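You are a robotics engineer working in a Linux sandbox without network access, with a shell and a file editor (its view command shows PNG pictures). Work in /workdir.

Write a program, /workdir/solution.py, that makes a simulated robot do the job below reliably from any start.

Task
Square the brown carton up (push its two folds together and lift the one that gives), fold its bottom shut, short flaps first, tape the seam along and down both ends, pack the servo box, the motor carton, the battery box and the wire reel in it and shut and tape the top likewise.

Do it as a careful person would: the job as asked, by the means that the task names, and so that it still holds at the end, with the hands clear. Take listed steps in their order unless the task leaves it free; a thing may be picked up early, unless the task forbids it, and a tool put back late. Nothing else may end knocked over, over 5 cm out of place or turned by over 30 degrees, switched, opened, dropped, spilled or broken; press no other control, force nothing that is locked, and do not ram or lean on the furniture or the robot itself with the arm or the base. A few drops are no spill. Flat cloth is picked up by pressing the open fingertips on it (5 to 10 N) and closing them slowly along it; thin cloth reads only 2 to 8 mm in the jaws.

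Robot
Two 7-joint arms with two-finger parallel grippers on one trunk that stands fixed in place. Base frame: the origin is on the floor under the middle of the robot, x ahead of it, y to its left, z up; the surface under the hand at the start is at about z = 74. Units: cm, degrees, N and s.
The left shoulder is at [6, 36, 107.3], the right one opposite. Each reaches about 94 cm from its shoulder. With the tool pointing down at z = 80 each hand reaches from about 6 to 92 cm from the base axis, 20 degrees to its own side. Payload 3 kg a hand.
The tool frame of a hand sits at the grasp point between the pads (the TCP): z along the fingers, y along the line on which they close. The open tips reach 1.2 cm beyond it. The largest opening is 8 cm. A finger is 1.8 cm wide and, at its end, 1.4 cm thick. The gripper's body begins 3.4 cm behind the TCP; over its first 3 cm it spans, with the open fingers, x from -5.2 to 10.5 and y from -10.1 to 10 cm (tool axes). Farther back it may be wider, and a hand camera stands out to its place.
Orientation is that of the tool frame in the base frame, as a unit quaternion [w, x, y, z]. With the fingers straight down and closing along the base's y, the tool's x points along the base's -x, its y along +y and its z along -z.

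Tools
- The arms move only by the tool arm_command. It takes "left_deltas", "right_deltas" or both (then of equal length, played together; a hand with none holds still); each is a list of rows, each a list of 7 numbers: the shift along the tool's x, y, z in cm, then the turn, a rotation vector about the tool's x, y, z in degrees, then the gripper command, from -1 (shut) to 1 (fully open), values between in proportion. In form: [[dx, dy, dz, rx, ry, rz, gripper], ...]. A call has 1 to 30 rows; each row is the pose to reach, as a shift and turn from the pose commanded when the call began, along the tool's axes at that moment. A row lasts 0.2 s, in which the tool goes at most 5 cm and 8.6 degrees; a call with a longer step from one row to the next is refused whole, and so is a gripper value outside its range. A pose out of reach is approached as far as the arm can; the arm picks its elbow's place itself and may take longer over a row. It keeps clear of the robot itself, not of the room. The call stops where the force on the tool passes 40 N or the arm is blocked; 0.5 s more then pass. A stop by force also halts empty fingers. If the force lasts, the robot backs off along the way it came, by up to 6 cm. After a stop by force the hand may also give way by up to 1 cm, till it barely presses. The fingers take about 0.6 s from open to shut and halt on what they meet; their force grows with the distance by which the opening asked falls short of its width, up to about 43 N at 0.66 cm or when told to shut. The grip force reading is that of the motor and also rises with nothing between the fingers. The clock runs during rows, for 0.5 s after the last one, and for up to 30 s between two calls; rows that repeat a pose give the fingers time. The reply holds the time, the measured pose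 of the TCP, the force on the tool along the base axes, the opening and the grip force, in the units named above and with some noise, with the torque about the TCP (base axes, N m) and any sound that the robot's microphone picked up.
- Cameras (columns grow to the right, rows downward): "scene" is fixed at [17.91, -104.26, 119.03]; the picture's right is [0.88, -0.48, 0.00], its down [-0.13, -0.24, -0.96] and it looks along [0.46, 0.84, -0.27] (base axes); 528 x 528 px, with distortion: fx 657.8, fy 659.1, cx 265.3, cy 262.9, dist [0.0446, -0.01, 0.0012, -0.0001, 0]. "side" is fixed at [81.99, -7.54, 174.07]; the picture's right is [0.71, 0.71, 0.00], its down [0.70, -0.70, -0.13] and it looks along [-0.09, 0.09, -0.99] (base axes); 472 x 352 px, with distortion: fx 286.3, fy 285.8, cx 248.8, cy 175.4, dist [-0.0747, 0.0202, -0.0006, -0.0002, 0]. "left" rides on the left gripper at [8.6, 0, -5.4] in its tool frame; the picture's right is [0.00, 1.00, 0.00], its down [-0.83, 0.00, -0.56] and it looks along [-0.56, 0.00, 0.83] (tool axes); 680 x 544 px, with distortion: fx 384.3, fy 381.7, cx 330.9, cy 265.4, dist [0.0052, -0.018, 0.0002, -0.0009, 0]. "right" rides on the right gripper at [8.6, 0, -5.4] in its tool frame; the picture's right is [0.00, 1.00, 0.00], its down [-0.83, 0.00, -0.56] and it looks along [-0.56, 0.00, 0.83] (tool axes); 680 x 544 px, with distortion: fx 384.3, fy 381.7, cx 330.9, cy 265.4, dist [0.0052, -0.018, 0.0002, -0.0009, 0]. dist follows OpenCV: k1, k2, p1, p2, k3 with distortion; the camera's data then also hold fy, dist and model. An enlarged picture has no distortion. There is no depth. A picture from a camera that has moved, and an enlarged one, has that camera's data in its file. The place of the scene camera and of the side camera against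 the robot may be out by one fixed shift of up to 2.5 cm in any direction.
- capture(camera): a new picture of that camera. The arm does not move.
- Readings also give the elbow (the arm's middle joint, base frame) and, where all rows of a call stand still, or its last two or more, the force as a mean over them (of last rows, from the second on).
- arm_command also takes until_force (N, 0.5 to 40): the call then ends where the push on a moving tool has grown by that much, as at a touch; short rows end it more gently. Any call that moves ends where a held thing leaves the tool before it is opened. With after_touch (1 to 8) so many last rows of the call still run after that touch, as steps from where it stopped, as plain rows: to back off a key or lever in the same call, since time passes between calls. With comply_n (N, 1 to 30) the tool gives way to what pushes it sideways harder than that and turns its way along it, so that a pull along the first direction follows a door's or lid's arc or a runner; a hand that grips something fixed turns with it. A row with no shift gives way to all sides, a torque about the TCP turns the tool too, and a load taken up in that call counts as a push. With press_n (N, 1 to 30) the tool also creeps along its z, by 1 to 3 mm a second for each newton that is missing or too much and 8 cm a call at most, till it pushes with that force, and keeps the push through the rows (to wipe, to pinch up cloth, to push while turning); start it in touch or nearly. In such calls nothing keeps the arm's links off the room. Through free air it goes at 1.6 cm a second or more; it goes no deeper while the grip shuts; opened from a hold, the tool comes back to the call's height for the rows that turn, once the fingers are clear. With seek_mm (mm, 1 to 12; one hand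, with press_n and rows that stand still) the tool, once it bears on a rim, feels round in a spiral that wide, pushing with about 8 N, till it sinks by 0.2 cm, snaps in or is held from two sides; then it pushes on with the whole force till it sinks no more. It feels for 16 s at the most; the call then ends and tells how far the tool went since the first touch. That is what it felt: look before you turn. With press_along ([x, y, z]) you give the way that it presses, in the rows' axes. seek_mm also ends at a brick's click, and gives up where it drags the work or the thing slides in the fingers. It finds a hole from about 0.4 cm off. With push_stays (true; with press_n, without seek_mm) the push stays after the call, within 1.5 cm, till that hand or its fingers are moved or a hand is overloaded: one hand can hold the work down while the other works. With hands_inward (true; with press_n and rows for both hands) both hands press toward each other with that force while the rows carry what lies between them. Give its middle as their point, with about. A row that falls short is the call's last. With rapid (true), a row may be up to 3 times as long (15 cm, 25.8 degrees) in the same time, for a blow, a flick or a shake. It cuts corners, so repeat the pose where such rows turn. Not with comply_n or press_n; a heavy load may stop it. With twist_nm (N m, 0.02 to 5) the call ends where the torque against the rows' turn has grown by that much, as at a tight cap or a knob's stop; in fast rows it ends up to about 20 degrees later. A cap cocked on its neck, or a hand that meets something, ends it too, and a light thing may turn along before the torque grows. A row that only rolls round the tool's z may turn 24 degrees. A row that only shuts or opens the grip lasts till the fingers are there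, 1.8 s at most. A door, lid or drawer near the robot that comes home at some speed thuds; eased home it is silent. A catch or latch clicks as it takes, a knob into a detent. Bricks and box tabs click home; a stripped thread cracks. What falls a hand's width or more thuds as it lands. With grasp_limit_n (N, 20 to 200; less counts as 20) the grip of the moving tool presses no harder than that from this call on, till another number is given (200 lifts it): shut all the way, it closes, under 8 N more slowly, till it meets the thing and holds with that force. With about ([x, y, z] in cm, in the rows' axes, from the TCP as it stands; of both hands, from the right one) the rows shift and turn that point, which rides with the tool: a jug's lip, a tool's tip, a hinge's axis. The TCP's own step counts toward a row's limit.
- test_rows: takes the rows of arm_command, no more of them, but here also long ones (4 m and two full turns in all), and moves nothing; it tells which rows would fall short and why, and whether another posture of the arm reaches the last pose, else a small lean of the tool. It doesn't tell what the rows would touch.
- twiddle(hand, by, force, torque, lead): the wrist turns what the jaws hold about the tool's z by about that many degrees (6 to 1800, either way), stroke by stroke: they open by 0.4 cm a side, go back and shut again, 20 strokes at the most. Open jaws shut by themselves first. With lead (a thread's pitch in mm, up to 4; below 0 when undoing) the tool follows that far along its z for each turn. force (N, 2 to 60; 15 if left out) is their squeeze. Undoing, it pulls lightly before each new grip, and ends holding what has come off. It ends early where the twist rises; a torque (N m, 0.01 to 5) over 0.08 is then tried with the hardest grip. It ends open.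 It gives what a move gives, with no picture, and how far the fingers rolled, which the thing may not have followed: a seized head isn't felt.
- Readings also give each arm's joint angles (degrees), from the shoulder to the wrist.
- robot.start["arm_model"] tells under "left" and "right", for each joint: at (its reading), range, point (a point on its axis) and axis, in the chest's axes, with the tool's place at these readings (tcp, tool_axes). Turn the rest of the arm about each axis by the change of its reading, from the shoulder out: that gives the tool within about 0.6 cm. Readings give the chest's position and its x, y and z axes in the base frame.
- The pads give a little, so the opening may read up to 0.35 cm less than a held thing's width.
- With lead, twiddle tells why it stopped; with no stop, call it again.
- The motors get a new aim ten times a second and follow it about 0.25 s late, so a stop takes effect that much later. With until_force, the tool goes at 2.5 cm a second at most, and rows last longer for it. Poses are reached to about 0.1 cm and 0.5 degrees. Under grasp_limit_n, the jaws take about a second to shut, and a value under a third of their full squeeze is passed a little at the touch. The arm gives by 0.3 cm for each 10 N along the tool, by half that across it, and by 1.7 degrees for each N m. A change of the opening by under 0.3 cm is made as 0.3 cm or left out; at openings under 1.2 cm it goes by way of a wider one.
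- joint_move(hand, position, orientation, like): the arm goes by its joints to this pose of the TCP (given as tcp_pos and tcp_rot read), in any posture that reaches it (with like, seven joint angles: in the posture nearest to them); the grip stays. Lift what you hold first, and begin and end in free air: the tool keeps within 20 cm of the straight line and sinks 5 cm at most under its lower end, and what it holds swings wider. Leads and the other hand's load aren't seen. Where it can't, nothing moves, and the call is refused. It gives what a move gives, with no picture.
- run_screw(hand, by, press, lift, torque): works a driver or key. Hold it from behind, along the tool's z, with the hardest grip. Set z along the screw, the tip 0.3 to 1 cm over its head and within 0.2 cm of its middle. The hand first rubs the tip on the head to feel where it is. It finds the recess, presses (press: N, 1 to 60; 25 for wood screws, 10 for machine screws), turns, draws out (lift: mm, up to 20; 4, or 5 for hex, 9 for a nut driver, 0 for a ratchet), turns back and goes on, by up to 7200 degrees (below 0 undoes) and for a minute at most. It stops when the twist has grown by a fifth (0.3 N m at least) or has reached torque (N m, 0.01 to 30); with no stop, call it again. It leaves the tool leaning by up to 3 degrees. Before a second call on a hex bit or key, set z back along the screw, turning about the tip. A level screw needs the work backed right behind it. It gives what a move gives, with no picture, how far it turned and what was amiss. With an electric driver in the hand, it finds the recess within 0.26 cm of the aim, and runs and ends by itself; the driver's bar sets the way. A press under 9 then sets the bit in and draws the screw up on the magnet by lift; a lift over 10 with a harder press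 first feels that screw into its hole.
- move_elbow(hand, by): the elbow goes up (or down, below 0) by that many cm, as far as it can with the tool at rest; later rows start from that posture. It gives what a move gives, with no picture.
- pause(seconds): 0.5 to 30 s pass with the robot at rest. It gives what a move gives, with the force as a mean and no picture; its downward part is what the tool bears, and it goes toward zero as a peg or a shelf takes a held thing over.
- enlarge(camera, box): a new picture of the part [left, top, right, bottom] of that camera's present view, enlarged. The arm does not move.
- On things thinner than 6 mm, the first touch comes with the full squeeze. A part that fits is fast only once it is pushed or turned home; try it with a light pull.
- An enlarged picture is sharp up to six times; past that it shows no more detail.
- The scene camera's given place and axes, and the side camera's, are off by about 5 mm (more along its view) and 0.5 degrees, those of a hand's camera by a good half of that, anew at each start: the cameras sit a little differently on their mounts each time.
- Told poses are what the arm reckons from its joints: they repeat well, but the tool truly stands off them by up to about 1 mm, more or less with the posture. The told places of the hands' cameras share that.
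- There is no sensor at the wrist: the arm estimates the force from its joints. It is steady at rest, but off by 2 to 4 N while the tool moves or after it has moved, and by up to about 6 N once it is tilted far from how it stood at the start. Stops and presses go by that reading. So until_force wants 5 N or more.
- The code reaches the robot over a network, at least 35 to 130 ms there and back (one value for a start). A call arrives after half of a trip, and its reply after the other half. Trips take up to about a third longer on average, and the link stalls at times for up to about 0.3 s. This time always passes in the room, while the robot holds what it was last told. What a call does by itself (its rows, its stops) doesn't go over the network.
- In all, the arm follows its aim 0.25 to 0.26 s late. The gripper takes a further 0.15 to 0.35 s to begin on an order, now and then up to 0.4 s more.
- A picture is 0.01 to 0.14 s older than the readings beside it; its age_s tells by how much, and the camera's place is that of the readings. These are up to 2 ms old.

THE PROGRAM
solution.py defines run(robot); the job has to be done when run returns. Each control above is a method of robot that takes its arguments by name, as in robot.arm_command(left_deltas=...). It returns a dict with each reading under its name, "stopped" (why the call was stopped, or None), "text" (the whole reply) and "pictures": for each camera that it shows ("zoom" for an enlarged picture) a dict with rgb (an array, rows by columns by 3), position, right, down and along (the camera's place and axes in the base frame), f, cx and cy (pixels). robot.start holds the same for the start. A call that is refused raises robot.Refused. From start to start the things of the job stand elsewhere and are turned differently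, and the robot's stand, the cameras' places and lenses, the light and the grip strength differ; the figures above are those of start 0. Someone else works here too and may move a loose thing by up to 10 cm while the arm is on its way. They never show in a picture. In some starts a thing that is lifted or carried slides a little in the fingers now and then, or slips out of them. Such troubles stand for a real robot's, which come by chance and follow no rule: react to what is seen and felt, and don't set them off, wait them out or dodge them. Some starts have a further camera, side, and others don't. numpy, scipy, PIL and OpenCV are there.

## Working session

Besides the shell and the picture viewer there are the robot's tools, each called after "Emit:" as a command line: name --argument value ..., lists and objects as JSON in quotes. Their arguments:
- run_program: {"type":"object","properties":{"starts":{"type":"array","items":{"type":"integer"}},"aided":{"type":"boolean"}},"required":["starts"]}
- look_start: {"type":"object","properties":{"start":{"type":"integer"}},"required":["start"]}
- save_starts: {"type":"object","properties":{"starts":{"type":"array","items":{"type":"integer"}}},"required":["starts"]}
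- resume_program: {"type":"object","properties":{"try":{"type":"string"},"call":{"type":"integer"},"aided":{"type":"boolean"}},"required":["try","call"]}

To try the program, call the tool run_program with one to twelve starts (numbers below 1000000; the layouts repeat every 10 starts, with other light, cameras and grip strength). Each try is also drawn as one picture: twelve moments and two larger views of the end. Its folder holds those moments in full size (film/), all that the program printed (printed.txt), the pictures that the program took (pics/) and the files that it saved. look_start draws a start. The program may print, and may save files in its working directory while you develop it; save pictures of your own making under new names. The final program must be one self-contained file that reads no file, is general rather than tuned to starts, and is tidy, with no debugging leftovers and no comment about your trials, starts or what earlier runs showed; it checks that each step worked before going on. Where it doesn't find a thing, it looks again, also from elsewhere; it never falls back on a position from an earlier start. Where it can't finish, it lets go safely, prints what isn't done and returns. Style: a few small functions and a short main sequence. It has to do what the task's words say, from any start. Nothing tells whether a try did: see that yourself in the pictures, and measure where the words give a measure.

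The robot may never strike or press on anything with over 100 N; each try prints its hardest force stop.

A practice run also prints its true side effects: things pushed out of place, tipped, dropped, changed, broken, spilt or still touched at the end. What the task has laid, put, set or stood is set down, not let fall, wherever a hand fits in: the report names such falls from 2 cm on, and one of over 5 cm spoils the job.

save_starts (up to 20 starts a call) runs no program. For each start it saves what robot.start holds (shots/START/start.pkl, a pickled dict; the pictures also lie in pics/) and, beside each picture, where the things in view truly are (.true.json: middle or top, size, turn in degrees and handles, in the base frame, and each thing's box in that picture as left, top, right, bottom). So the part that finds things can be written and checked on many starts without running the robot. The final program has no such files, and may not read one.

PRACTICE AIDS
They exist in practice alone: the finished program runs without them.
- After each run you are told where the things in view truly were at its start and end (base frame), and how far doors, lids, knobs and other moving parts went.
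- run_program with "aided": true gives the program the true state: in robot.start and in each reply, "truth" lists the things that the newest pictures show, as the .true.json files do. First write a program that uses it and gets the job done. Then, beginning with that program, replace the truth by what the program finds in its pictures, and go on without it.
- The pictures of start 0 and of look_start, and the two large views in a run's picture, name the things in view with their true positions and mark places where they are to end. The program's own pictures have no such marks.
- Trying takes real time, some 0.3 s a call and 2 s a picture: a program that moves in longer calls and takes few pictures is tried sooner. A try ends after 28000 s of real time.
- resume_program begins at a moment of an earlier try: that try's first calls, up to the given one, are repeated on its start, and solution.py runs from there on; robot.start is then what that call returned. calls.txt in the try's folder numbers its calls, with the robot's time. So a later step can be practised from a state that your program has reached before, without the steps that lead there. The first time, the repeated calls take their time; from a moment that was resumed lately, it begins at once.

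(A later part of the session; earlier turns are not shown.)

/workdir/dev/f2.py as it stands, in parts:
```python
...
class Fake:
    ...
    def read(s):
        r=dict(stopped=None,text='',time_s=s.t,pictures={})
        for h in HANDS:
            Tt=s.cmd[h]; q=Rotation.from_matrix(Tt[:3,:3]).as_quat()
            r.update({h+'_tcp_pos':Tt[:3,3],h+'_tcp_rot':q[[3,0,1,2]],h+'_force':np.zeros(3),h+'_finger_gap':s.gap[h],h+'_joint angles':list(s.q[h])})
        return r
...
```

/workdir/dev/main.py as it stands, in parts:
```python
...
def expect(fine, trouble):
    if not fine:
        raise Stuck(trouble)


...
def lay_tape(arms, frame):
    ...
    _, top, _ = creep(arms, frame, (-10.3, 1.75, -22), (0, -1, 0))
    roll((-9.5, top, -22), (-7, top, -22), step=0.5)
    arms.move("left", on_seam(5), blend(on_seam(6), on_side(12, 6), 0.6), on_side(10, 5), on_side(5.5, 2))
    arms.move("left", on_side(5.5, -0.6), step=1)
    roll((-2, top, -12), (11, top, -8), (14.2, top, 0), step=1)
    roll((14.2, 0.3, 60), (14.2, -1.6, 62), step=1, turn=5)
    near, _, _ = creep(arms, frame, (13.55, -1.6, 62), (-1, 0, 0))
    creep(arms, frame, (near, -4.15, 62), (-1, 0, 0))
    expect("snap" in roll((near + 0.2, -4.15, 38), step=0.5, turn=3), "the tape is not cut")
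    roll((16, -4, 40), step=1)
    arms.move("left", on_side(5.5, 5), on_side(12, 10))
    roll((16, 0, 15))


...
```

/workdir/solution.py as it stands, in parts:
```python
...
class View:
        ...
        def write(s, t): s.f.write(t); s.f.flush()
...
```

```bash
cd /workdir; sed -n 800,1100p dev/main.py; ls runs/065_start96 runs/065_start96/film; sed -n 510,540p runs/065_start96/detail.txt
```

```text
    inward = frame[:3, :3] @ (np.clip(local, (-7, -11, 0), (7, 11, 0)) - local)
    press = placed(top, down(np.degrees(np.arctan2(inward[1], inward[0]))) @ rot(Y, -10), TIP)
    arms.move("right", raised(press, 18), gap=0)
    expect(arms.move("right", raised(press, TABLE + 4 - top[2]), until_force=8), "the gun is not under the fingers")
    arms.move("right", pose(slide) @ arms.aim["right"], step=0.4, press_n=9)
    arms.move("right", raised(arms.aim["right"], 18))


def handle_arc(gun, face, yaw, lean=0):
    """The right hand's way as it raises the handle's end and the gun stays on its nose; it leans as it rises."""
    return [gun @ pose(NOSE + rot(Y, pitch) @ (HANDLE_END * (1, face, 1) - NOSE), rot(Y, -lean * pitch) @ down(yaw))
            for pitch in range(0, 81, 10)]


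def lay_home(arms, up, back):
    """Lifts a fallen gun by the handle's end till it hangs from a light grip, and lays it down along another arc."""
    arms.move("right", raised(up[0], 20), raised(up[0], 6), gap=4.5)
    grip_handle(arms, up[0], 20)
    halfway = pose((up[-1][:3, 3] + back[-1][:3, 3]) / 2, down(60))
    arms.move("right", *up, *[raised(hand, 6) for hand in (up[-1], halfway, back[-1])], *back[:0:-1], step=2, turn=5)
    release_handle(arms, back[0])


def ready_gun(arms, frame, home):
    """The gun's frame, if it lies fit to be taken. A fallen gun is instead tipped flat, slid clear or laid as it was."""
    gun, face = find_gun(arms)
    distance, angle = apart(gun, home)
    if face > 0 and angle < 40 and (distance < 5 or gun[0, 3] < 86 and gun[1, 3] < frame[1, 3] - 23):
        return gun
    hub, end, nose = carried(gun, np.multiply([HUB, HANDLE_END, NOSE], (1, face, 1)))
    slide = np.array([WORK_X + 2 - hub[0], frame[1, 3] - max(end[1] + 26, nose[1] + 17), 0])
    if face == 0:
        away = hub - frame[:3, 3]
        sideways = gun[:3, 1] * np.copysign(6, gun[:3, 1] @ (away if norm(away) < 24 else slide))
        drag_gun(arms, frame, hub + ROLL_RADIUS * Z, sideways)
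    elif norm(slide) > 4.5:
        drag_gun(arms, frame, hub, slide)
    else:
        turned = not -60 < yaw_of(gun) < 120
        lay_home(arms, handle_arc(gun, face, 180 * turned), handle_arc(home, 1, 180 * (turned != (face < 0)), 0.6))


def seat_of(arms):
    """How far forward the gun sits in the fingers, by where the hand's camera shows the ends of its handle."""
    def shape(*shift):
        return [carried(arms.tcp("right") @ inv(pose(HANDLE, down(0))), gun_solids()[0] + shift)]

    return fit([arms.view("right")], "gun", shape, [(x, 0, 0) for x in range(12)], (0.3, 0.1, 0.1))[0][0]


def take_gun(arms, gun):
    """Grips the gun's handle close to the roll. Returns how it sits in the fingers."""
    hold = gun @ pose(HANDLE, down(0))
    arms.move("right", raised(hold, 14), raised(hold, 7), gap=6)
    expect(norm(shift_of(arms, ["right"], "gun", gun_solids(), gun)) < 1, "the tape gun has been moved")
    grip_handle(arms, hold, 200)
    return seat_of(arms)


def nose_low(gun, slid=0):
    """The right hand's way as it raises the handle and draws the gun back; lifted level, the gun would sag in the grip."""
    end, hold = (min(WORK_X - gun[0, 3], 0), 0, 0.3), pose(HANDLE - slid * X, down(0))
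    return [pose(np.multiply(end, share)) @ gun @ placed(NOSE, rot(Y, 36 * share), NOSE) @ hold
            for share in np.linspace(0, 1, 7)]


def lay_gun(arms, home, seat):
    """Lays the gun down at its home, allowing for how far it has slid from its seat."""
    way = nose_low(home, max(0, seat_of(arms) - seat))
    arms.move("right", *way[:0:-1])
    release_handle(arms, way[0])


def tape(arms, place, height, home):
    """Tapes the upper seam."""
    carton = find_standing(arms, place, height)
    if max(carton.longs) > 56 and tape_contrast(arms, carton.frame).min() > 0.08:
        return True
    rest(arms, place)
    gun = ready_gun(arms, carton.frame, home)
    if gun is None:
        return None
    if any(apart(carton.frame, at_work(place, height)) > (2.2, 5)):
        return straighten(arms, carton.frame, at_work(place, height))
    upended = pose((74, -38, TABLE + 31), with_roller(carton.frame, 0, 0, 0)[:3, :3])
    far = with_roller(carton.frame, -16, -4, -22)
    over, seat = raised(far, upended[2, 3] - far[2, 3]), take_gun(arms, gun)
    try:
        arms.move("right", *nose_low(gun), upended, over @ pose(-15 * Z), over)
        expect(seat_of(arms) - seat < 0.7, "the gun has slid in the fingers")
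        arms.move("right", far)
        lay_tape(arms, carton.frame)
    finally:
        if arms.opening("right") > 1:
            above = raised(arms.aim["right"], 8)
            arms.move("right", above, raised(upended, above[2, 3] - upended[2, 3]), upended)
            lay_gun(arms, home, seat)


def put_gun_back(arms, place, height, home):
    """Sees to it that the gun lies where it was, also if it fell on its way back."""
    gun = ready_gun(arms, find_standing(arms, place, height).frame, home)
    if gun is None:
        return None
    if all(apart(gun, home) < (4, 20)):
        return True
    seat = take_gun(arms, gun)
    arms.move("right", *nose_low(gun))
    lay_gun(arms, home, seat)


# ---------------------------------------------------------------- packing

def grasps(part, frame, size):
    """The left hand's poses on a part, the best first, each with its opening and how far it is off the part's middle."""
    out = frame[:3, 3] - SHOULDER["left"]
    bearing = np.degrees(np.arctan2(out[1], out[0]))
    least = bearing + np.interp(norm(out[:2]), (60, 68), (-135, -185))
    along = bearing - 90 if size[0] == size[1] else yaw_of(frame)
    for quarter, room, off in ((0, 2.2, 0), (1, 1.4, 0), (0, 1.2, 1.3), (0, 1.2, -1.3)):
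        top = pose(frame[:3, 3] + (size[2] + 0.1) * Z, down(least + (along + 90 * quarter - least) % 180))
        yield in_reach("left", top @ pose(off * X, rot(Y, part.grip_tilt))), size[1 - quarter] + room, off


def take_part(arms, part):
    """Grips a part where its neighbours leave room. Returns the hand's pose there and the part's corners in its frame."""
    frame, size = find_part(arms, part)
    arms.swing("left")
    for grasp, gap, off in grasps(part, frame, size):
        arms.move("left", raised(grasp, 12), raised(grasp, 5), gap=gap)
        expect(norm(shift_of(arms, ["left"], part.colour, part_solids(size), frame)) < 0.75, f"the {part.name} has been moved")
        if not arms.move("left", grasp, until_force=8):
            arms.grip("left", 0, grasp_limit_n=20)
            expect(arms.opening("left") > 2.5, f"the {part.name} is not in the fingers")
            return grasp, block(size, (-off, 0, size[2] / 2 - 0.3)) @ rot(Y, np.degrees(np.arcsin(grasp[2, 0])))
        arms.move("left", raised(grasp, 12), pose(raised(grasp, 12)[:3, 3], down(-75)))
    raise Stuck(f"the way to the {part.name} is blocked")


def set_down(arms, goal):
    """Lowers the left hand's part until it bears, and lets go."""
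    arms.move("left", raised(goal, -3.5), until_force=6)
    arms.grip("left", arms.opening("left") + 1.5)


def pack(arms, place, part):
    """Puts a part in its place in the carton, flush with a long wall."""
    def off_bed(outward, height):
        return pose(carton.frame[:3, :3] @ (side * outward, 0, height)) @ bed

    carton, side = find_standing(arms, place, TOP), np.sign(part.edge)
    if any(len(view.blob(part.colour, carton.frame[:3, 3], 10)) > 150 for view in carton.views):
        return True
    grasp, held = take_part(arms, part)
    turn = down(90 + 90 * side) @ rot(Y, part.tilt)
    corners = held @ turn.T
    bed = carton.frame @ pose((part.edge - side * np.max(side * corners[:, 0]), 0, part.bed - TOP - corners[:, 2].min()), turn)
    aside = pose(carton.frame[:3, 3] + (-4, 26, 20), down(-60))
    arms.move("left", raised(grasp, 10), aside, off_bed(-2, 18))
    if arms.move("left", off_bed(-1.5, 4.8), off_bed(0.3, 4.5), off_bed(0, 4), until_force=10):
        arms.move("left", off_bed(-2, 18), aside, raised(grasp, 10), raised(grasp, 3))
        set_down(arms, grasp)
        raise Stuck("the way into the carton is blocked")
    set_down(arms, bed)
    arms.move("left", off_bed(-1, 5), off_bed(-2, 18), step=2)


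# ---------------------------------------------------------------- the job

def lift_clear(arms, hand):
    """Lets go and takes a hand back and up. Tells whether it got there."""
    arms.aim[hand] = arms.tcp(hand)
    back = arms.aim[hand] @ pose(-2 * Z)
    with suppress(Stuck):
        arms.grip(hand, arms.opening(hand) + 2)
        arms.move(hand, back, raised(back, max(0, TABLE + 36 - back[2, 3])), step=2)
        return True
    return False


def withdraw(arms):
    """Takes the hands up and apart; one that is hemmed in waits for the other."""
    for clear, hand, side in sorted(((lift_clear(arms, hand), hand, side) for hand, side in zip(HANDS, SIDES)), reverse=True):
        if not clear:
            lift_clear(arms, hand)
        with suppress(Stuck):
            arms.settle(hand, pose((56, 30 * side, TABLE + 42), down(-45 * side)), POSTURE[hand])


def carry_out(arms, name, step, *details):
    """Repeats a step until it reports what it has seen done."""
    for _ in range(TRIES):
        try:
            result = step(arms, *details)
            if result is not None:
                return result
        except Stuck as trouble:
            print(f"{name}: {trouble}")
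            withdraw(arms)
    raise Stuck(name)


def plan(place, gun):
    """The steps in their order: a name, a function and what it is given."""
    return [("bring the carton within reach", bring, place),
            ("square the carton up", square_up, place),
            ("stand it bottom up", stand_up, place),
            ("fold the bottom shut", fold_shut, place, ON_FLAPS),
            ("tape the bottom", tape, place, ON_FLAPS, gun),
            ("put the tape gun aside", put_gun_back, place, ON_FLAPS, gun),
            ("turn the carton over", turn_over, place),
            ("spread the long top flaps", spread_longs, place),
            ("spread the short top flaps", spread_shorts, place),
            *[(f"pack the {part.name}", pack, place, part) for part in PARTS],
            ("fold the top shut", fold_shut, place, TOP),
            ("tape the top", tape, place, TOP, gun),
            ("put the tape gun back", put_gun_back, place, TOP, gun)]


def run(robot):
    arms, steps = Arms(robot), [("the whole job",)]
    try:
        steps = plan(*carry_out(arms, "find the tape gun and the parts", survey))
        while steps:
            carry_out(arms, *steps[0])
            steps.pop(0)
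        print("Done: the carton is packed and taped.")
    except Stuck:
        withdraw(arms)
        print("Not done:", "; ".join(name for name, *_ in steps))
runs/065_start96:
calls.txt
detail.txt
film
film.png
fit001.jpg
fit002.jpg
fit003.jpg
fit004.jpg
fit005.jpg
fit006.jpg
fit007.jpg
fit008.jpg
fit009.jpg
fit010.jpg
fit011.jpg
fit012.jpg
fit013.jpg
fit014.jpg
fit015.jpg
fit016.jpg
fit017.jpg
fit018.jpg
fit019.jpg
fit020.jpg
fit021.jpg
fit022.jpg
fit023.jpg
fit024.jpg
fit025.jpg
fit026.jpg
fit027.jpg
fit028.jpg
fit029.jpg
fit030.jpg
fit031.jpg
fit032.jpg
fit033.jpg
fit034.jpg
fit035.jpg
fit036.jpg
fit037.jpg
fit038.jpg
fit039.jpg
fit040.jpg
fit041.jpg
fit042.jpg
fit043.jpg
fit044.jpg
fit045.jpg
fit046.jpg
fit047.jpg
fit048.jpg
fit049.jpg
fit050.jpg
fit051.jpg
fit052.jpg
fit053.jpg
fit054.jpg
fit055.jpg
fit056.jpg
fit057.jpg
fit058.jpg
fit059.jpg
fit060.jpg
fit061.jpg
fit062.jpg
fit063.jpg
fit064.jpg
fit065.jpg
fit066.jpg
fit067.jpg
fit068.jpg
fit069.jpg
fit070.jpg
fit071.jpg
fit072.jpg
fit073.jpg
fit074.jpg
fit075.jpg
fit076.jpg
fit077.jpg
fit078.jpg
fit079.jpg
fit080.jpg
fit081.jpg
fit082.jpg
fit083.jpg
fit084.jpg
fit085.jpg
fit086.jpg
fit087.jpg
fit088.jpg
fit089.jpg
fit090.jpg
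fit091.jpg
fit092.jpg
fit093.jpg
fit094.jpg
fit095.jpg
fit096.jpg
fit097.jpg
fit098.jpg
fit099.jpg
fit100.jpg
fit101.jpg
fit102.jpg
fit103.jpg
fit104.jpg
fit105.jpg
fit106.jpg
fit107.jpg
fit108.jpg
fit109.jpg
fit110.jpg
fit111.jpg
fit112.jpg
fit113.jpg
fit114.jpg
fit115.jpg
fit116.jpg
fit117.jpg
fit118.jpg
fit119.jpg
fit120.jpg
fit121.jpg
fit122.jpg
fit123.jpg
fit124.jpg
fit125.jpg
fit126.jpg
fit127.jpg
fit128.jpg
fit129.jpg
fit130.jpg
fit131.jpg
fit132.jpg
fit133.jpg
fit134.jpg
fit135.jpg
fit136.jpg
fit137.jpg
fit138.jpg
fit139.jpg
fit140.jpg
fit141.jpg
fit142.jpg
fit143.jpg
fit144.jpg
fit145.jpg
fit146.jpg
fit147.jpg
fit148.jpg
fit149.jpg
fit150.jpg
fit151.jpg
fit152.jpg
fit153.jpg
fit154.jpg
fit155.jpg
fit156.jpg
fit157.jpg
fit158.jpg
fit159.jpg
fit160.jpg
fit161.jpg
fit162.jpg
fit163.jpg
fit164.jpg
fit165.jpg
fit166.jpg
fit167.jpg
fit168.jpg
fit169.jpg
fit170.jpg
fit171.jpg
fit172.jpg
fit173.jpg
fit174.jpg
fit175.jpg
fit176.jpg
fit177.jpg
log.pkl
pics
printed.txt
solution.py

runs/065_start96/film:
00_0s.png
01_50s.png
02_154s.png
03_249s.png
04_392s.png
05_427s.png
06_507s.png
07_581s.png
08_648s.png
09_656s.png
10_760s.png
11_776s.png
  #426 t718 lay_tape:765  r[39.2  3.3 94. ] F[ 1  2 -7] g2.19 G20
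  #427 t719 lay_tape:765  r[39.4  3.1 94. ] F[ 1  2 -6] g2.19 G20
  #428 t720 lay_tape:765  r[39.7  3.1 94. ] F[ 1  3 -6] g2.19 G20
  #429 t721 lay_tape:765  r[39.8  3.  94. ] F[-1  4 -7] g2.19 G20
  #430 t721 lay_tape:765  r[39.9  3.  94. ] F[-4  4 -5] g2.19 G20 heard=rip
   CREEP [13.55 -1.6  62.  ] -> [11.85 -1.6  62.  ]
  #431 t723 lay_tape:766  r[40.1  3.  91.4] F[-4  4 -5] g2.21 G20 heard=rip
   CREEP [11.85 -4.15 62.  ] -> [11.65 -4.15 62.  ]
  #432 t727 lay_tape:767  r[45.5  1.  96.1] F[ 1  3 -7] g2.27 G20
  #433 t731 tape:895  r[ 74.  -38.  105.1] F[ 1  3 -8] g2.19 G20 heard=snap
  fit159 gun [ 0.5   0.03 -0.36] overlap 0.983 (0.1s)
  #435 t735 lay_gun:869  r[ 77.4 -40.3  78.9] F[ 0  0 -4] g2.19 G20
  #436 t738 lay_gun:870  r[ 80.2 -40.1  76.9] F[ 0  0 -1] g2.19 G20
  #437 t739 lay_gun:870  r[ 80.2 -40.2  76.8] F[0 1 1] g5.99
  #438 t740 lay_gun:870  r[ 80.2 -40.2  91.9] F[ 0  1 -1] g5.99
tape the top: the tape is not cut
  #439 t742 lift_clear:974  l[66.5 -0.5 86. ] F[0 0 3] g7.97
  #440 t745 lift_clear:975  l[ 66.9   0.6 109.5] F[ 1 -2  2] g7.97
  #441 t747 lift_clear:974  r[ 80.3 -40.2  92. ] F[0 1 0] g7.99
  #442 t749 lift_clear:975  r[ 80.3 -40.2 110. ] F[ 1  0 -2] g7.99
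  #443 t752 withdraw:986 joint_move r[ 55.9 -30.  116.1] F[0 0 1] g7.99
  #444 t754 withdraw:986 joint_move l[ 56.  30. 116.] F[ 0 -1  0] g7.97
  #445 t756 rest:324  l[ 59.8  11.7 121.3] F[ 1 -2  0] g7.97 r[ 59.7 -23.6 121.3] F[ 0  0 -1] g7.99
  #446 t758 rest:326 joint_move l[ 59.7  11.6 121.3] F[ 1 -1  0] g7.97
  #447 t759 rest:326 joint_move r[ 59.8 -23.6 121.3] F[1 1 0] g7.99
  fit160 card [64.54 -5.79 70.36 90.29 83.19 78.01 95.85] overlap 0.964 (0.8s)
  #451 t764 tape_contrast:775  l[49.5 -0.4 97.6] F[2 1 0] g7.97 r[ 79.6 -11.2  97.5] F[ 1 -1  0] g7.99
   CONTRAST [0.54 0.61 0.44 0.5  0.51 0.57] [0.2  0.23 0.46 0.48 0.51 0.52]
== put the tape gun back
  #454 t767 rest:324  l[ 59.8  11.6 121.3] F[ 1 -1 -1] g7.97 r[ 59.8 -23.7 121.2] F[0 2 0] g7.99
  #455 t768 rest:326 joint_move l[ 59.8  11.6 121.3] F[ 0 -1  0] g7.97
```

View /workdir/runs/065_start96/film.png

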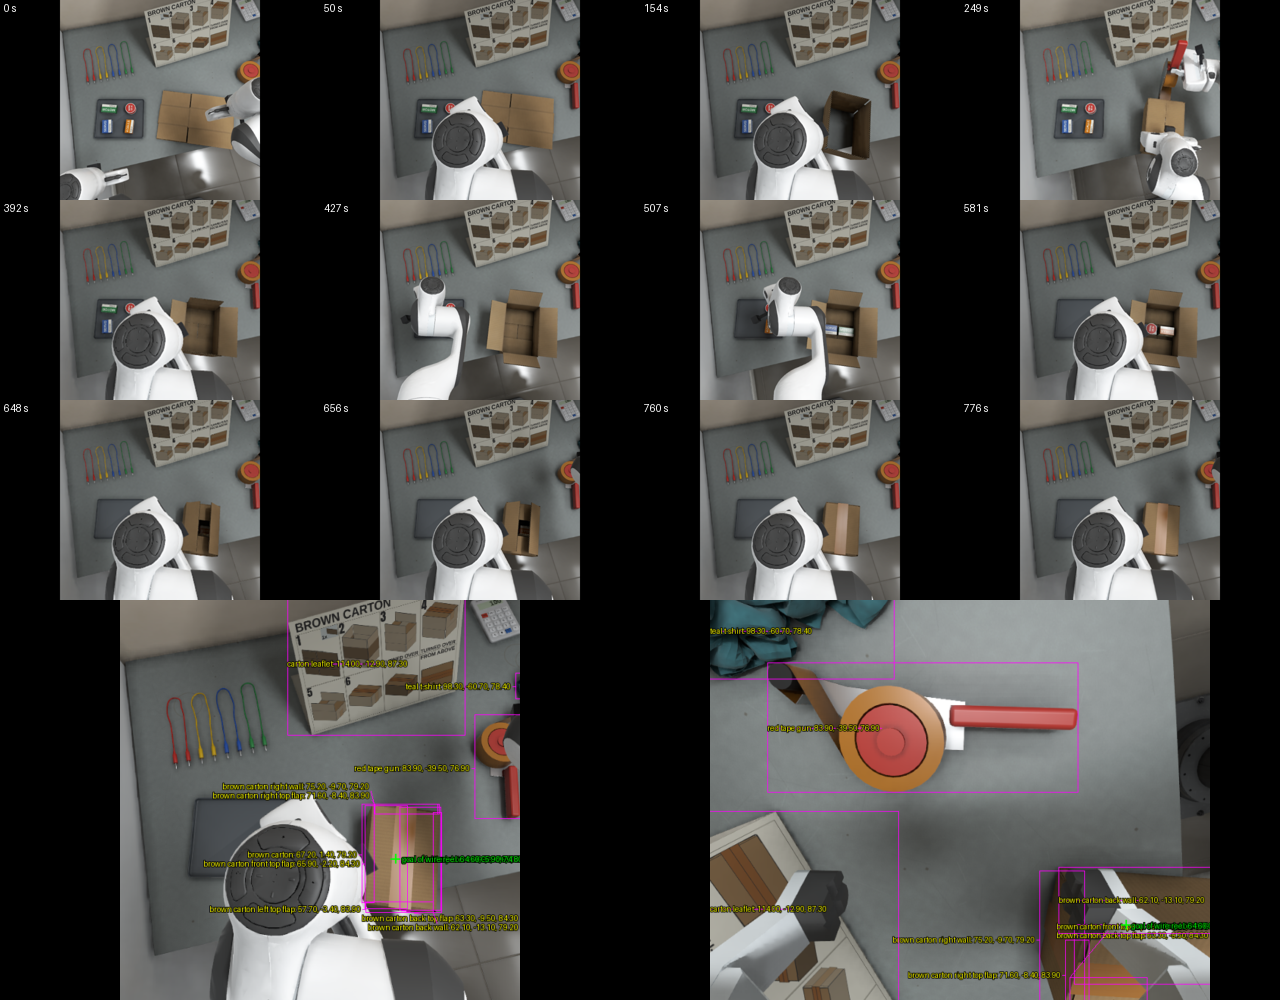

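```bash
cd /workdir; ls runs/065_start96/pics | tail -20; grep -n -A3 "lay_tape:766" runs/06[45]_start*/detail.txt | grep -E "lay_tape:76[678]" | cut -c1-160
```

```text
482_right.json
482_right.png
483_scene.json
483_scene.png
485_left.json
485_left.png
486_right.json
486_right.png
490_left.json
490_left.png
491_right.json
491_right.png
492_scene.json
492_scene.png
494_right.json
494_right.png
496_right.json
496_right.png
497_scene.json
497_scene.png
runs/064_start84/detail.txt:259:  #214 t358 lay_tape:766  r[39.2  5.6 98.8] F[-5  1  1] g2.2 G25 heard=rip
runs/064_start84/detail.txt-261-  #215 t361 lay_tape:767  r[ 44.6   4.  103.4] F[-3  1 -1] g2.21 G25 heard=snap
runs/064_start84/detail.txt-262-  #216 t363 lay_tape:768  r[ 40.8   5.  103.3] F[ 1 -1 -1] g2.21 G25
runs/064_start84/detail.txt:615:  #528 t866 lay_tape:766  r[40.   7.3 91.5] F[-5  3  3] g2.2 G25 heard=rip
runs/064_start84/detail.txt-617-  #529 t869 lay_tape:767  r[45.3  5.4 96. ] F[-2  0 -2] g2.23 G25 heard=snap
runs/064_start84/detail.txt-618-  #530 t871 lay_tape:768  r[41.4  6.8 95.9] F[2 0 0] g2.23 G24
runs/065_start90/detail.txt:214:  #165 t283 lay_tape:766  r[39.4 -6.5 98.8] F[-2  2  5] g2.19 G31 heard=rip
runs/065_start90/detail.txt-216-  #166 t286 lay_tape:767  r[ 44.6  -8.3 103.4] F[0 0 1] g2.19 G31 heard=snap
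runs/065_start90/detail.txt-217-  #167 t288 lay_tape:768  r[ 40.7  -7.  103.3] F[2 0 3] g2.19 G32
runs/065_start90/detail.txt:521:  #430 t726 lay_tape:766  r[39.7 -5.3 91.4] F[-4  0  6] g2.19 G31 heard=rip
runs/065_start90/detail.txt-523-  #431 t730 lay_tape:767  r[44.9 -7.4 96.1] F[0 1 2] g2.19 G31 heard=snap
runs/065_start90/detail.txt-524-  #432 t731 lay_tape:768  r[41.  -5.8 95.9] F[3 2 0] g2.19 G31
runs/065_start91/detail.txt:240:  #192 t332 lay_tape:766  r[40.3  2.9 98.7] F[-5  2 -3] g2.18 G31 heard=rip
runs/065_start91/detail.txt-242-  #193 t336 lay_tape:767  r[ 45.6   0.9 103.4] F[-1  4 -6] g2.22 G31 heard=snap
runs/065_start91/detail.txt-243-  #194 t337 lay_tape:768  r[ 41.5   2.4 103.2] F[ 2  2 -6] g2.22 G32
runs/065_start91/detail.txt:543:  #457 t784 lay_tape:766  r[39.7  3.6 91.5] F[-4  3 -4] g2.18 G30 heard=rip
runs/065_start91/detail.txt-545-  #458 t787 lay_tape:767  r[44.9  1.5 96.1] F[ 0  2 -9] g2.18 G31 heard=snap
runs/065_start91/detail.txt-546-  #459 t789 lay_tape:768  r[41.1  3.  95.9] F[ 2  2 -7] g2.18 G31
runs/065_start92/detail.txt:210:  #163 t282 lay_tape:766  r[39.8  2.9 98.7] F[-4  1 -1] g2.19 G44 heard=rip
runs/065_start92/detail.txt-212-  #164 t286 lay_tape:767  r[ 45.    1.  103.4] F[-5 -1 -3] g2.19 G44 heard=snap
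runs/065_start92/detail.txt-213-  #165 t288 lay_tape:768  r[ 41.3   2.4 103.2] F[ 0 -2 -2] g2.19 G44
runs/065_start92/detail.txt:511:  #426 t723 lay_tape:766  r[39.2  3.1 91.4] F[-8  1 -2] g2.19 G45 heard=rip
runs/065_start92/detail.txt-513-  #427 t727 lay_tape:767  r[44.4  1.1 96. ] F[-6  1 -5] g2.19 G44 heard=snap
runs/065_start92/detail.txt-514-  #428 t728 lay_tape:768  r[40.6  2.5 95.9] F[-1 -2 -4] g2.19 G44
runs/065_start93/detail.txt:214:  #165 t272 lay_tape:766  r[39.7  5.5 98.8] F[-6  3  4] g2.2 G37 heard=rip
runs/065_start93/detail.txt-216-  #166 t276 lay_tape:767  r[ 45.    3.8 103.4] F[-2  1 -3] g2.2 G37 heard=snap
runs/065_start93/detail.txt-217-  #167 t277 lay_tape:768  r[ 41.    5.  103.3] F[ 1  1 -1] g2.2 G37
runs/065_start93/detail.txt:543:  #452 t742 lay_tape:766  r[39.8  6.2 91.4] F[-5  1  1] g2.2 G37 heard=rip
runs/065_start93/detail.txt-545-  #453 t745 lay_tape:767  r[45.1  4.3 96. ] F[-4  3 -4] g2.2 G37 heard=snap
runs/065_start93/detail.txt-546-  #454 t747 lay_tape:768  r[41.3  5.6 95.9] F[ 2  1 -2] g2.2 G37
runs/065_start94/detail.txt:214:  #165 t284 lay_tape:766  r[39.2  8.1 98.8] F[-4  6 -4] g2.19 G24 heard=rip
runs/065_start94/detail.txt-216-  #166 t287 lay_tape:767  r[ 44.6   6.  103.4] F[-2  6 -9] g2.24 G24 heard=snap
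runs/065_start94/detail.txt-217-  #167 t289 lay_tape:768  r[ 40.5   7.5 103.3] F[ 2  2 -7] g2.24 G24
runs/065_start94/detail.txt:521:  #430 t724 lay_tape:766  r[39.7  9.  91.5] F[-4  5 -3] g2.19 G24 heard=rip
runs/065_start94/detail.txt-523-  #431 t728 lay_tape:767  r[45.   6.8 96.1] F[-3  4 -8] g2.21 G25 heard=snap
runs/065_start94/detail.txt-524-  #432 t729 lay_tape:768  r[40.9  8.4 96. ] F[ 3  3 -8] g2.21 G24
runs/065_start95/detail.txt:215:  #166 t287 lay_tape:766  r[40.   4.6 98.8] F[-6  3 -1] g2.21 G22 heard=rip
runs/065_start95/detail.txt-217-  #167 t290 lay_tape:767  r[ 45.4   2.7 103.3] F[-3  2 -4] g2.23 G23 heard=snap
runs/065_start95/detail.txt-218-  #168 t292 lay_tape:768  r[ 41.4   4.1 103.2] F[-2  1 -4] g2.23 G24
runs/065_start95/detail.txt:522:  #431 t738 lay_tape:766  r[39.9  4.6 91.4] F[-5  2 -1] g2.21 G23 heard=rip
runs/065_start95/detail.txt-524-  #432 t741 lay_tape:767  r[45.2  2.8 96.1] F[-3  2 -2] g2.21 G23 heard=snap
runs/065_start95/detail.txt-525-  #433 t743 lay_tape:768  r[41.5  4.1 96. ] F[ 0  1 -4] g2.21 G23
runs/065_start96/detail.txt:212:  #165 t283 lay_tape:766  r[39.8  3.  98.8] F[-2  6 -5] g2.24 G20 heard=rip
runs/065_start96/detail.txt-214-  #166 t287 lay_tape:767  r[ 45.1   1.1 103.4] F[ 1  4 -6] g2.27 G20 heard=snap
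runs/065_start96/detail.txt-215-  #167 t288 lay_tape:768  r[ 41.1   2.5 103.3] F[ 2  3 -6] g2.27 G20
runs/065_start96/detail.txt:516:  #431 t723 lay_tape:766  r[40.1  3.  91.4] F[-4  4 -5] g2.21 G20 heard=rip
runs/065_start96/detail.txt-518-  #432 t727 lay_tape:767  r[45.5  1.  96.1] F[ 1  3 -7] g2.27 G20
runs/065_start97/detail.txt:215:  #166 t282 lay_tape:766  r[40.   2.5 98.7] F[-7  3  0] g2.19 G38 heard=rip
runs/065_start97/detail.txt-217-  #167 t285 lay_tape:767  r[ 45.3   0.7 103.4] F[-5  0 -5] g2.19 G38 heard=snap
runs/065_start97/detail.txt-218-  #168 t287 lay_tape:768  r[ 41.4   2.  103.2] F[ 0 -1 -3] g2.19 G38
runs/065_start97/detail.txt:519:  #432 t729 lay_tape:766  r[39.7  2.6 91.4] F[-7  2 -2] g2.19 G38 heard=rip
runs/065_start97/detail.txt-521-  #433 t733 lay_tape:767  r[44.9  0.7 96. ] F[-6  3 -6] g2.19 G38 heard=snap
runs/065_start97/detail.txt-522-  #434 t734 lay_tape:768  r[41.1  2.1 95.9] F[-1  1 -5] g2.19 G38
runs/065_start98/detail.txt:211:  #164 t280 lay_tape:766  r[39.5 -1.2 98.7] F[-5  4 -4] g2.19 G42 heard=rip
runs/065_start98/detail.txt-213-  #165 t284 lay_tape:767  r[ 44.8  -3.  103.3] F[-5  0 -6] g2.19 G43 heard=snap
runs/065_start98/detail.txt-214-  #166 t286 lay_tape:768  r[ 40.9  -1.7 103.2] F[-2  0 -6] g2.19 G42
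runs/065_start98/detail.txt:513:  #428 t735 lay_tape:766  r[39.4 -0.6 91.4] F[-9  1 -1] g2.19 G41 heard=rip
runs/065_start98/detail.txt-515-  #429 t738 lay_tape:767  r[44.7 -2.7 96.1] F[-5  0 -7] g2.19 G42 heard=snap
runs/065_start98/detail.txt-516-  #430 t740 lay_tape:768  r[40.8 -1.2 95.9] F[-2  1 -4] g2.19 G42
runs/065_start99/detail.txt:214:  #165 t285 lay_tape:766  r[40.   3.7 98.7] F[-8 -1 -1] g2.19 G41 heard=rip
runs/065_start99/detail.txt-216-  #166 t289 lay_tape:767  r[ 45.1   1.6 103.4] F[-5 -3 -1] g2.19 G41 heard=snap
runs/065_start99/detail.txt-217-  #167 t290 lay_tape:768  r[ 41.2   3.2 103.2] F[-2 -4 -3] g2.19 G42
runs/065_start99/detail.txt:515:  #428 t738 lay_tape:766  r[40.2  4.4 91.4] F[-8  0  0] g2.19 G41 heard=rip
runs/065_start99/detail.txt-517-  #429 t742 lay_tape:767  r[45.4  2.2 96. ] F[-5 -2 -2] g2.19 G41 heard=snap
runs/065_start99/detail.txt-518-  #430 t743 lay_tape:768  r[41.6  3.8 95.9] F[-4 -2 -3] g2.19 G41
```

```bash
cd /workdir; ls runs/065_start96/pics | grep -E "^(45|18)" ; sed -n 450,456p runs/065_start96/calls.txt | cut -c1-200; cat tmp/pic.py
```

```text
450 760.5 s capture
451 763.6 s arm_command
452 763.7 s capture
453 763.8 s capture
454 766.8 s arm_command
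455 767.8 s joint_move
456 768.8 s joint_move
import pickle,sys,cv2,numpy as np
L=pickle.load(open(f'runs/{sys.argv[1]}/log.pkl','rb'))
ims=[]
for a in sys.argv[2:]:
    n,k,r=L[int(a)]
    for c,p in r['pictures'].items():
        if c==k.get('camera'): ims.append(cv2.resize(p['rgb'],(680,544)))
while len(ims)%2 and len(ims)>1: ims.append(0*ims[0])
im=np.vstack([np.hstack(ims[i:i+2]) for i in range(0,len(ims),2)])
cv2.imwrite('tmp/m.jpg',im[...,::-1])
```

```bash
cd /workdir; python3 - <<'E'
import pickle
L=pickle.load(open('runs/065_start96/log.pkl','rb'))
for i in range(448,458): print(i,L[i][0],L[i][1].get('camera'))
for i in range(181,188): print(i,L[i][0],L[i][1].get('camera'))
E
python3 tmp/pic.py 065_start96 452 453 184 185
```

```text
448 capture left
449 capture right
450 capture scene
451 arm_command None
452 capture left
453 capture right
454 arm_command None
455 joint_move None
456 joint_move None
457 capture left
181 capture right
182 capture scene
183 arm_command None
184 capture left
185 capture right
186 arm_command None
187 joint_move None
```

View /workdir/tmp/m.jpg

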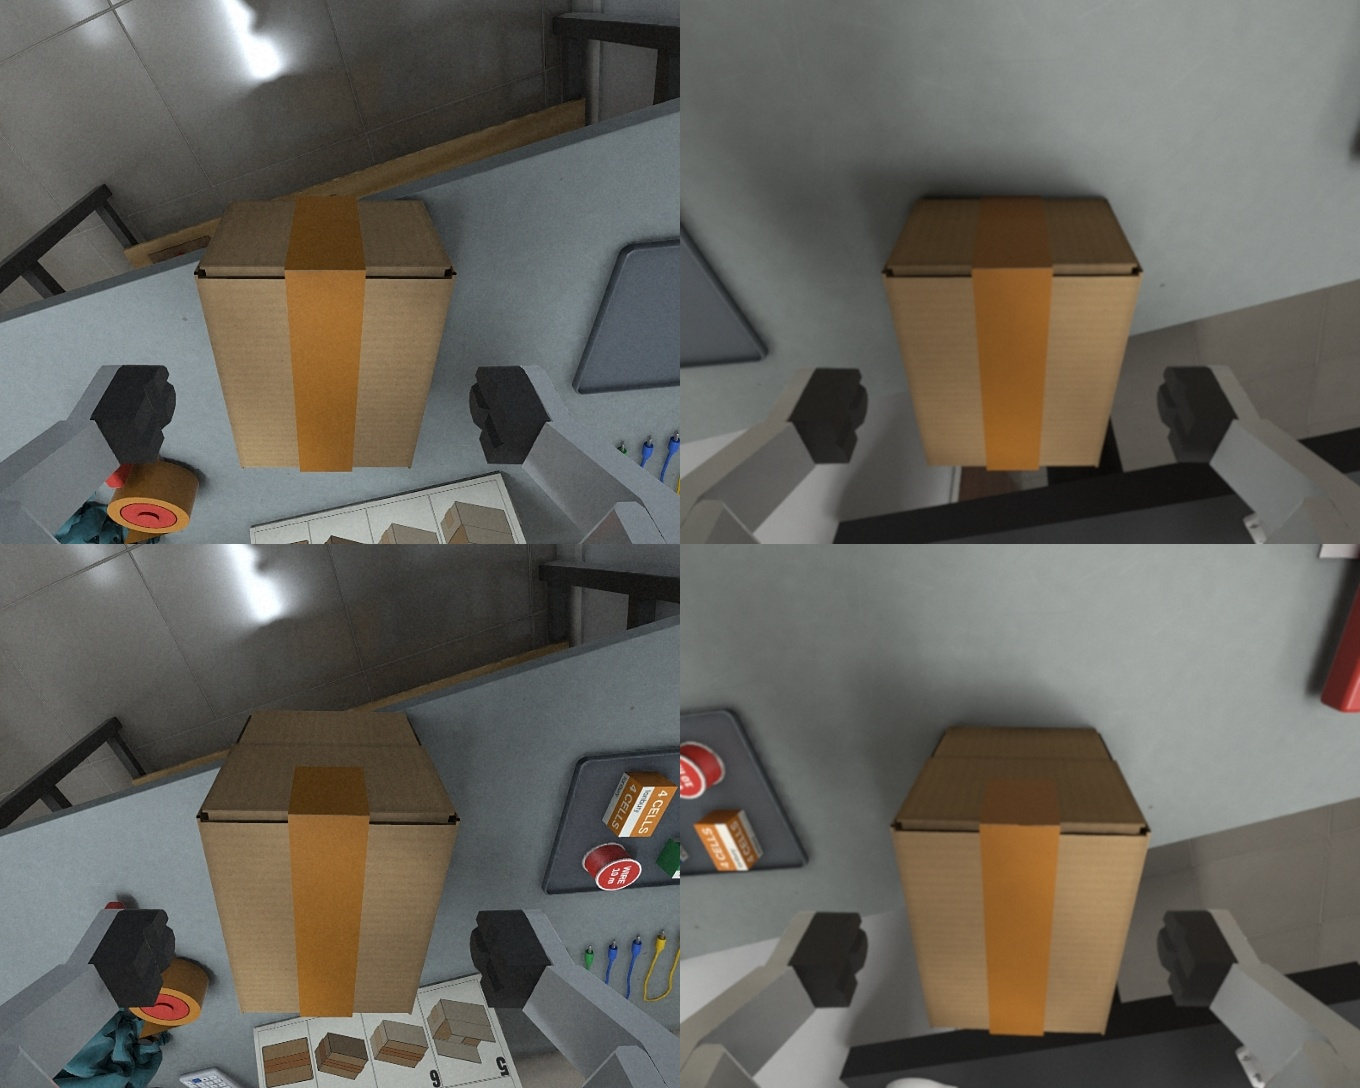

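```bash
cd /workdir; python3 - <<'E'
s=open('dev/main.py').read()
old='''    expect("snap" in roll((near + 0.2, -4.15, 38), step=0.5, turn=3), "the tape is not cut")
'''
new='''    expect(any("snap" in roll((near + 0.2, -4.15, lean), step=0.5, turn=3) for lean in (38, 34, 30)), "the tape is not cut")
'''
assert old in s
open('dev/main.py','w').write(s.replace(old,new))
E
cp dev/main.py solution.py; cp dev/main.py dev/main066.py; python3 -c "import ast;ast.parse(open('solution.py').read())"; python3 -m pyflakes solution.py 2>&1 | head; awk '{ if (length($0)>125) print FILENAME": "FNR": "length($0)}' solution.py
```

```text
python3.13: No module named pyflakes
solution.py: 382: 128
solution.py: 437: 127
solution.py: 459: 126
solution.py: 930: 127
solution.py: 956: 127
solution.py: 982: 126
```

Emit:
run_program --starts '[100,101,102,103,104,105,106,107,108,109]'

```text
start 100: the program ran to its end; ended at 1007 s after 510 calls; force stops 0; side effects: none; picture: runs/066_start100/film.png
truly, at the start (base frame, cm): brown carton middle [75.6, -4.7, 74.2], turned -91.0 degrees; servo box middle [78.6, 14.7, 76.1], turned -175.0 degrees; brown carton inside top [71.1, -4.7, 81.8], turned -91.0 degrees; motor carton middle [69.8, 14.8, 75.9], turned -93.0 degrees; battery box middle [78.4, 25.4, 76.0], turned 176.0 degrees; wire reel middle [69.4, 25.4, 76.0], turned -179.0 degrees; brown carton back bottom flap middle [66.4, -19.6, 75.1], turned to 0.0 degrees (shut 90.0, open 0.0); spares tray middle [74.1, 20.1, 74.6], turned -179.0 degrees; brown carton right bottom flap middle [66.8, -23.1, 74.4], turned to -0.0 degrees (shut 90.0, open 0.0); brown carton back wall middle [75.3, -19.7, 75.1], turned to 178.0 degrees (shut 90.0, open 0.0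); brown carton right wall middle [75.3, -23.2, 74.4], turned to 2.0 degrees (shut 90.0, open 0.0); brown carton front bottom flap middle [66.7, -4.6, 74.2], turned to 0.0 degrees (shut 90.0, open 0.0); brown carton left bottom flap middle [67.1, -1.1, 74.8], turned to 0.0 degrees (shut 90.0, open 0.0); brown carton left wall middle [75.6, -1.2, 74.8], turned to 2.0 degrees (shut 90.0, open 0.0); brown carton back top flap middle [84.2, -19.9, 75.1], turned to 0.0 degrees (shut 90.0, open 0.0); brown carton right top flap middle [83.8, -23.4, 74.4], turned to -0.0 degrees (shut 90.0, open 0.0)
truly, at the end (base frame, cm): brown carton middle [65.5, -6.2, 79.2], turned -24.0 degrees; servo box middle [64.6, -10.1, 76.0], turned -114.0 degrees; brown carton inside top [62.4, -13.2, 74.8], turned -24.0 degrees; motor carton middle [61.7, -17.2, 75.8], turned 65.0 degrees; battery box middle [61.9, -17.0, 78.9], turned 67.0 degrees; wire reel middle [64.8, -10.4, 79.3], turned 168.0 degrees; red tape gun middle [77.5, -41.1, 76.9], turned -14.0 degrees; brown carton right top flap middle [69.2, -16.3, 83.9], turned to 90.0 degrees (shut 90.0, open 0.0); brown carton right wall middle [72.7, -17.9, 79.2], turned to 89.3 degrees (shut 90.0, open 0.0); brown carton back top flap middle [60.9, -16.8, 84.3], turned to 90.2 degrees (shut 90.0, open 0.0); brown carton back wall middle [59.4, -20.3, 79.2], turned to 90.7 degrees (shut 90.0, open 0.0); brown carton front top flap middle [64.0, -9.7, 84.3], turned to 90.3 degrees (shut 90.0, open 0.0); brown carton back bottom flap middle [60.9, -16.8, 74.2], turned to 90.0 degrees (shut 90.0, open 0.0); brown carton left top flap middle [55.7, -10.2, 83.9], turned to 90.0 degrees (shut 90.0, open 0.0); brown carton front bottom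 flap middle [64.0, -9.7, 74.2], turned to 90.0 degrees (shut 90.0, open 0.0); teal t-shirt middle [98.1, -61.0, 78.3], its own corners (two of the hem, then the upper outer ends) [[97.2, -51.3, 74.2], [100.2, -61.8, 74.2], [80.9, -59.7, 75.5], [104.2, -53.8, 74.1]], the middle of its top edge [95.0, -71.8, 74.4], 12% lying open
truly, parts that move: brown carton back bottom flap turns from 90 (shut) to 0 (open) degrees: 0 at the start, -2.3 to 90.3 on the way, 90 at the end; brown carton right bottom flap turns from 90 (shut) to 0 (open) degrees: -0 at the start, -0 to 153.4 on the way, 89.7 at the end; brown carton back wall turns from 90 (shut) to 0 (open) degrees: 178 at the start, 45 to 178 on the way, 90.7 at the end; brown carton right wall turns from 90 (shut) to 0 (open) degrees: 2 at the start, 2 to 135 on the way, 89.3 at the end; brown carton front bottom flap turns from 90 (shut) to 0 (open) degrees: 0 at the start, 0 to 90.3 on the way, 90 at the end; brown carton left bottom flap turns from 90 (shut) to 0 (open) degrees: 0 at the start, 0 to 141.8 on the way, 89.7 at the end; brown carton left wall turns from 90 (shut) to 0 (open) degrees: 2 at the start, 2 to 135 on the way, 89.3 at the end; brown carton back top flap turns from 90 (shut) to 0 (open) degrees: 0 at the start, -115.3 to 90.3 on the way, 90.2 at the end
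tape the bottom: stopped in row 21 (right hand): the held thing left the tool; the commanded pose is now the measured one
tape the top: stopped in row 6 (right hand): the held thing left the tool; the commanded pose is now the measured one
Done: the carton is packed and taped.

start 101: the program ran to its end; ended at 773 s after 412 calls; force stops 0; side effects: none; picture: runs/066_start101/film.png
truly, at the start (base frame, cm): brown carton middle [71.0, 4.3, 74.2], turned -91.0 degrees; servo box middle [78.6, 33.8, 76.1], turned -99.0 degrees; brown carton inside top [66.6, 4.3, 81.8], turned -91.0 degrees; motor carton middle [76.3, 25.3, 75.9], turned -17.0 degrees; battery box middle [68.2, 36.3, 76.0], turned -108.0 degrees; wire reel middle [65.9, 27.6, 76.0], turned -103.0 degrees; brown carton back bottom flap middle [61.9, -10.6, 75.1], turned to 0.0 degrees (shut 90.0, open 0.0); brown carton right bottom flap middle [62.2, -14.1, 74.4], turned to -0.0 degrees (shut 90.0, open 0.0); spares tray middle [72.2, 30.8, 74.6], turned -103.0 degrees; brown carton back wall middle [70.8, -10.7, 75.1], turned to 178.0 degrees (shut 90.0, open 0.0); brown carton front bottom flap middle [62.1, 4.4, 74.2], turned to 0.0 degrees (shut 90.0, open 0.0); brown carton right wall middle [70.7, -14.3, 74.4], turned to 2.0 degrees (shut 90.0, open 0.0); brown carton left bottom flap middle [62.6, 7.9, 74.8], turned to 0.0 degrees (shut 90.0, open 0.0); brown carton left wall middle [71.1, 7.8, 74.8], turned to 2.0 degrees (shut 90.0, open 0.0); brown carton back top flap middle [79.6, -10.9, 75.1], turned to 0.0 degrees (shut 90.0, open 0.0); brown carton right top flap middle [79.2, -14.4, 74.4], turned to -0.0 degrees (shut 90.0, open 0.0)
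truly, at the end (base frame, cm): brown carton middle [67.0, 1.9, 79.2], turned -20.0 degrees; servo box middle [65.9, -1.5, 76.0], turned -110.0 degrees; brown carton inside top [64.3, -5.3, 74.8], turned -20.0 degrees; motor carton middle [63.2, -8.8, 75.8], turned 70.0 degrees; battery box middle [63.3, -8.8, 78.9], turned 70.0 degrees; wire reel middle [65.9, -1.8, 79.3], turned -116.0 degrees; red tape gun middle [70.6, -35.7, 76.9], turned 4.0 degrees; brown carton back top flap middle [63.1, -9.0, 84.3], turned to 90.2 degrees (shut 90.0, open 0.0); brown carton right top flap middle [71.3, -7.9, 83.9], turned to 90.0 degrees (shut 90.0, open 0.0); brown carton back wall middle [61.8, -12.6, 79.2], turned to 90.6 degrees (shut 90.0, open 0.0); brown carton right wall middle [74.9, -9.2, 79.2], turned to 89.4 degrees (shut 90.0, open 0.0); brown carton front top flap middle [65.6, -1.7, 84.3], turned to 90.3 degrees (shut 90.0, open 0.0); brown carton back bottom flap middle [63.1, -9.0, 74.2], turned to 90.0 degrees (shut 90.0, open 0.0); brown carton left top flap middle [57.5, -2.8, 83.9], turned to 90.0 degrees (shut 90.0, open 0.0); brown carton left wall middle [53.9, -1.5, 79.2], turned to 89.4 degrees (shut 90.0, open 0.0); brown carton front bottom flap middle [65.6, -1.7, 74.2], turned to 90.0 degrees (shut 90.0, open 0.0)
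truly, parts that move: brown carton back bottom flap turns from 90 (shut) to 0 (open) degrees: 0 at the start, -2.2 to 90.3 on the way, 90 at the end; brown carton right bottom flap turns from 90 (shut) to 0 (open) degrees: -0 at the start, -0 to 146.7 on the way, 89.7 at the end; brown carton back wall turns from 90 (shut) to 0 (open) degrees: 178 at the start, 45 to 178 on the way, 90.6 at the end; brown carton front bottom flap turns from 90 (shut) to 0 (open) degrees: 0 at the start, 0 to 90.3 on the way, 90 at the end; brown carton right wall turns from 90 (shut) to 0 (open) degrees: 2 at the start, 2 to 135 on the way, 89.4 at the end; brown carton left bottom flap turns from 90 (shut) to 0 (open) degrees: 0 at the start, 0 to 148.5 on the way, 89.7 at the end; brown carton left wall turns from 90 (shut) to 0 (open) degrees: 2 at the start, 2 to 135 on the way, 89.4 at the end; brown carton back top flap turns from 90 (shut) to 0 (open) degrees: 0 at the start, -113.7 to 90.3 on the way, 90.2 at the end
Done: the carton is packed and taped.

start 102: the program ran to its end; ended at 770 s after 409 calls; force stops 0; side effects: none; picture: runs/066_start102/film.png
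truly, at the start (base frame, cm): brown carton middle [74.2, 1.3, 74.2], turned -103.0 degrees; servo box middle [72.0, 25.0, 76.1], turned 99.0 degrees; brown carton inside top [69.9, 2.3, 81.8], turned -103.0 degrees; motor carton middle [71.5, 33.8, 75.9], turned -179.0 degrees; battery box middle [82.6, 25.9, 76.0], turned 90.0 degrees; wire reel middle [82.1, 34.9, 76.0], turned 95.0 degrees; brown carton back bottom flap middle [62.2, -11.3, 75.1], turned to 0.0 degrees (shut 90.0, open 0.0); brown carton right bottom flap middle [61.8, -14.8, 74.4], turned to -0.0 degrees (shut 90.0, open 0.0); brown carton back wall middle [70.9, -13.3, 75.1], turned to 178.0 degrees (shut 90.0, open 0.0); brown carton front bottom flap middle [65.6, 3.3, 74.2], turned to 0.0 degrees (shut 90.0, open 0.0); brown carton left bottom flap middle [66.8, 6.6, 74.8], turned to 0.0 degrees (shut 90.0, open 0.0); brown carton left wall middle [75.0, 4.7, 74.8], turned to 2.0 degrees (shut 90.0, open 0.0); brown carton back top flap middle [79.6, -15.3, 75.1], turned to 0.0 degrees (shut 90.0, open 0.0); brown carton front top flap middle [82.9, -0.7, 74.2], turned to 0.0 degrees (shut 90.0, open 0.0); spares tray middle [77.1, 29.9, 74.6], turned 95.0 degrees; brown carton left top flap middle [83.3, 2.8, 74.8], turned to 0.0 degrees (shut 90.0, open 0.0)
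truly, at the end (base frame, cm): brown carton middle [67.3, 0.8, 79.2], turned -22.0 degrees; servo box middle [66.3, -2.7, 76.0], turned 68.0 degrees; brown carton inside top [64.4, -6.4, 74.8], turned -22.0 degrees; motor carton middle [63.4, -9.9, 75.8], turned -112.0 degrees; battery box middle [63.4, -9.9, 78.9], turned -112.0 degrees; wire reel middle [66.3, -3.1, 79.3], turned 73.0 degrees; red tape gun middle [74.6, -38.4, 76.9], turned 7.0 degrees; brown carton right top flap middle [71.4, -9.2, 83.9], turned to 90.0 degrees (shut 90.0, open 0.0); brown carton back top flap middle [63.2, -10.1, 84.3], turned to 90.2 degrees (shut 90.0, open 0.0); brown carton back wall middle [61.8, -13.6, 79.2], turned to 91.0 degrees (shut 90.0, open 0.0); brown carton right wall middle [74.9, -10.6, 79.2], turned to 89.0 degrees (shut 90.0, open 0.0); teal t-shirt middle [93.2, -55.7, 78.4], its own corners (two of the hem, then the upper outer ends) [[92.4, -46.3, 74.4], [95.2, -56.8, 74.2], [80.3, -47.7, 75.2], [99.2, -48.8, 74.1]], the middle of its top edge [90.0, -66.8, 74.4], 12% lying open; brown carton front top flap middle [65.9, -2.8, 84.3], turned to 90.3 degrees (shut 90.0, open 0.0); brown carton back bottom flap middle [63.2, -10.1, 74.2], turned to 90.0 degrees (shut 90.0, open 0.0); brown carton left top flap middle [57.7, -3.6, 83.9], turned to 90.0 degrees (shut 90.0, open 0.0); brown carton front bottom flap middle [65.9, -2.8, 74.2], turned to 90.0 degrees (shut 90.0, open 0.0)
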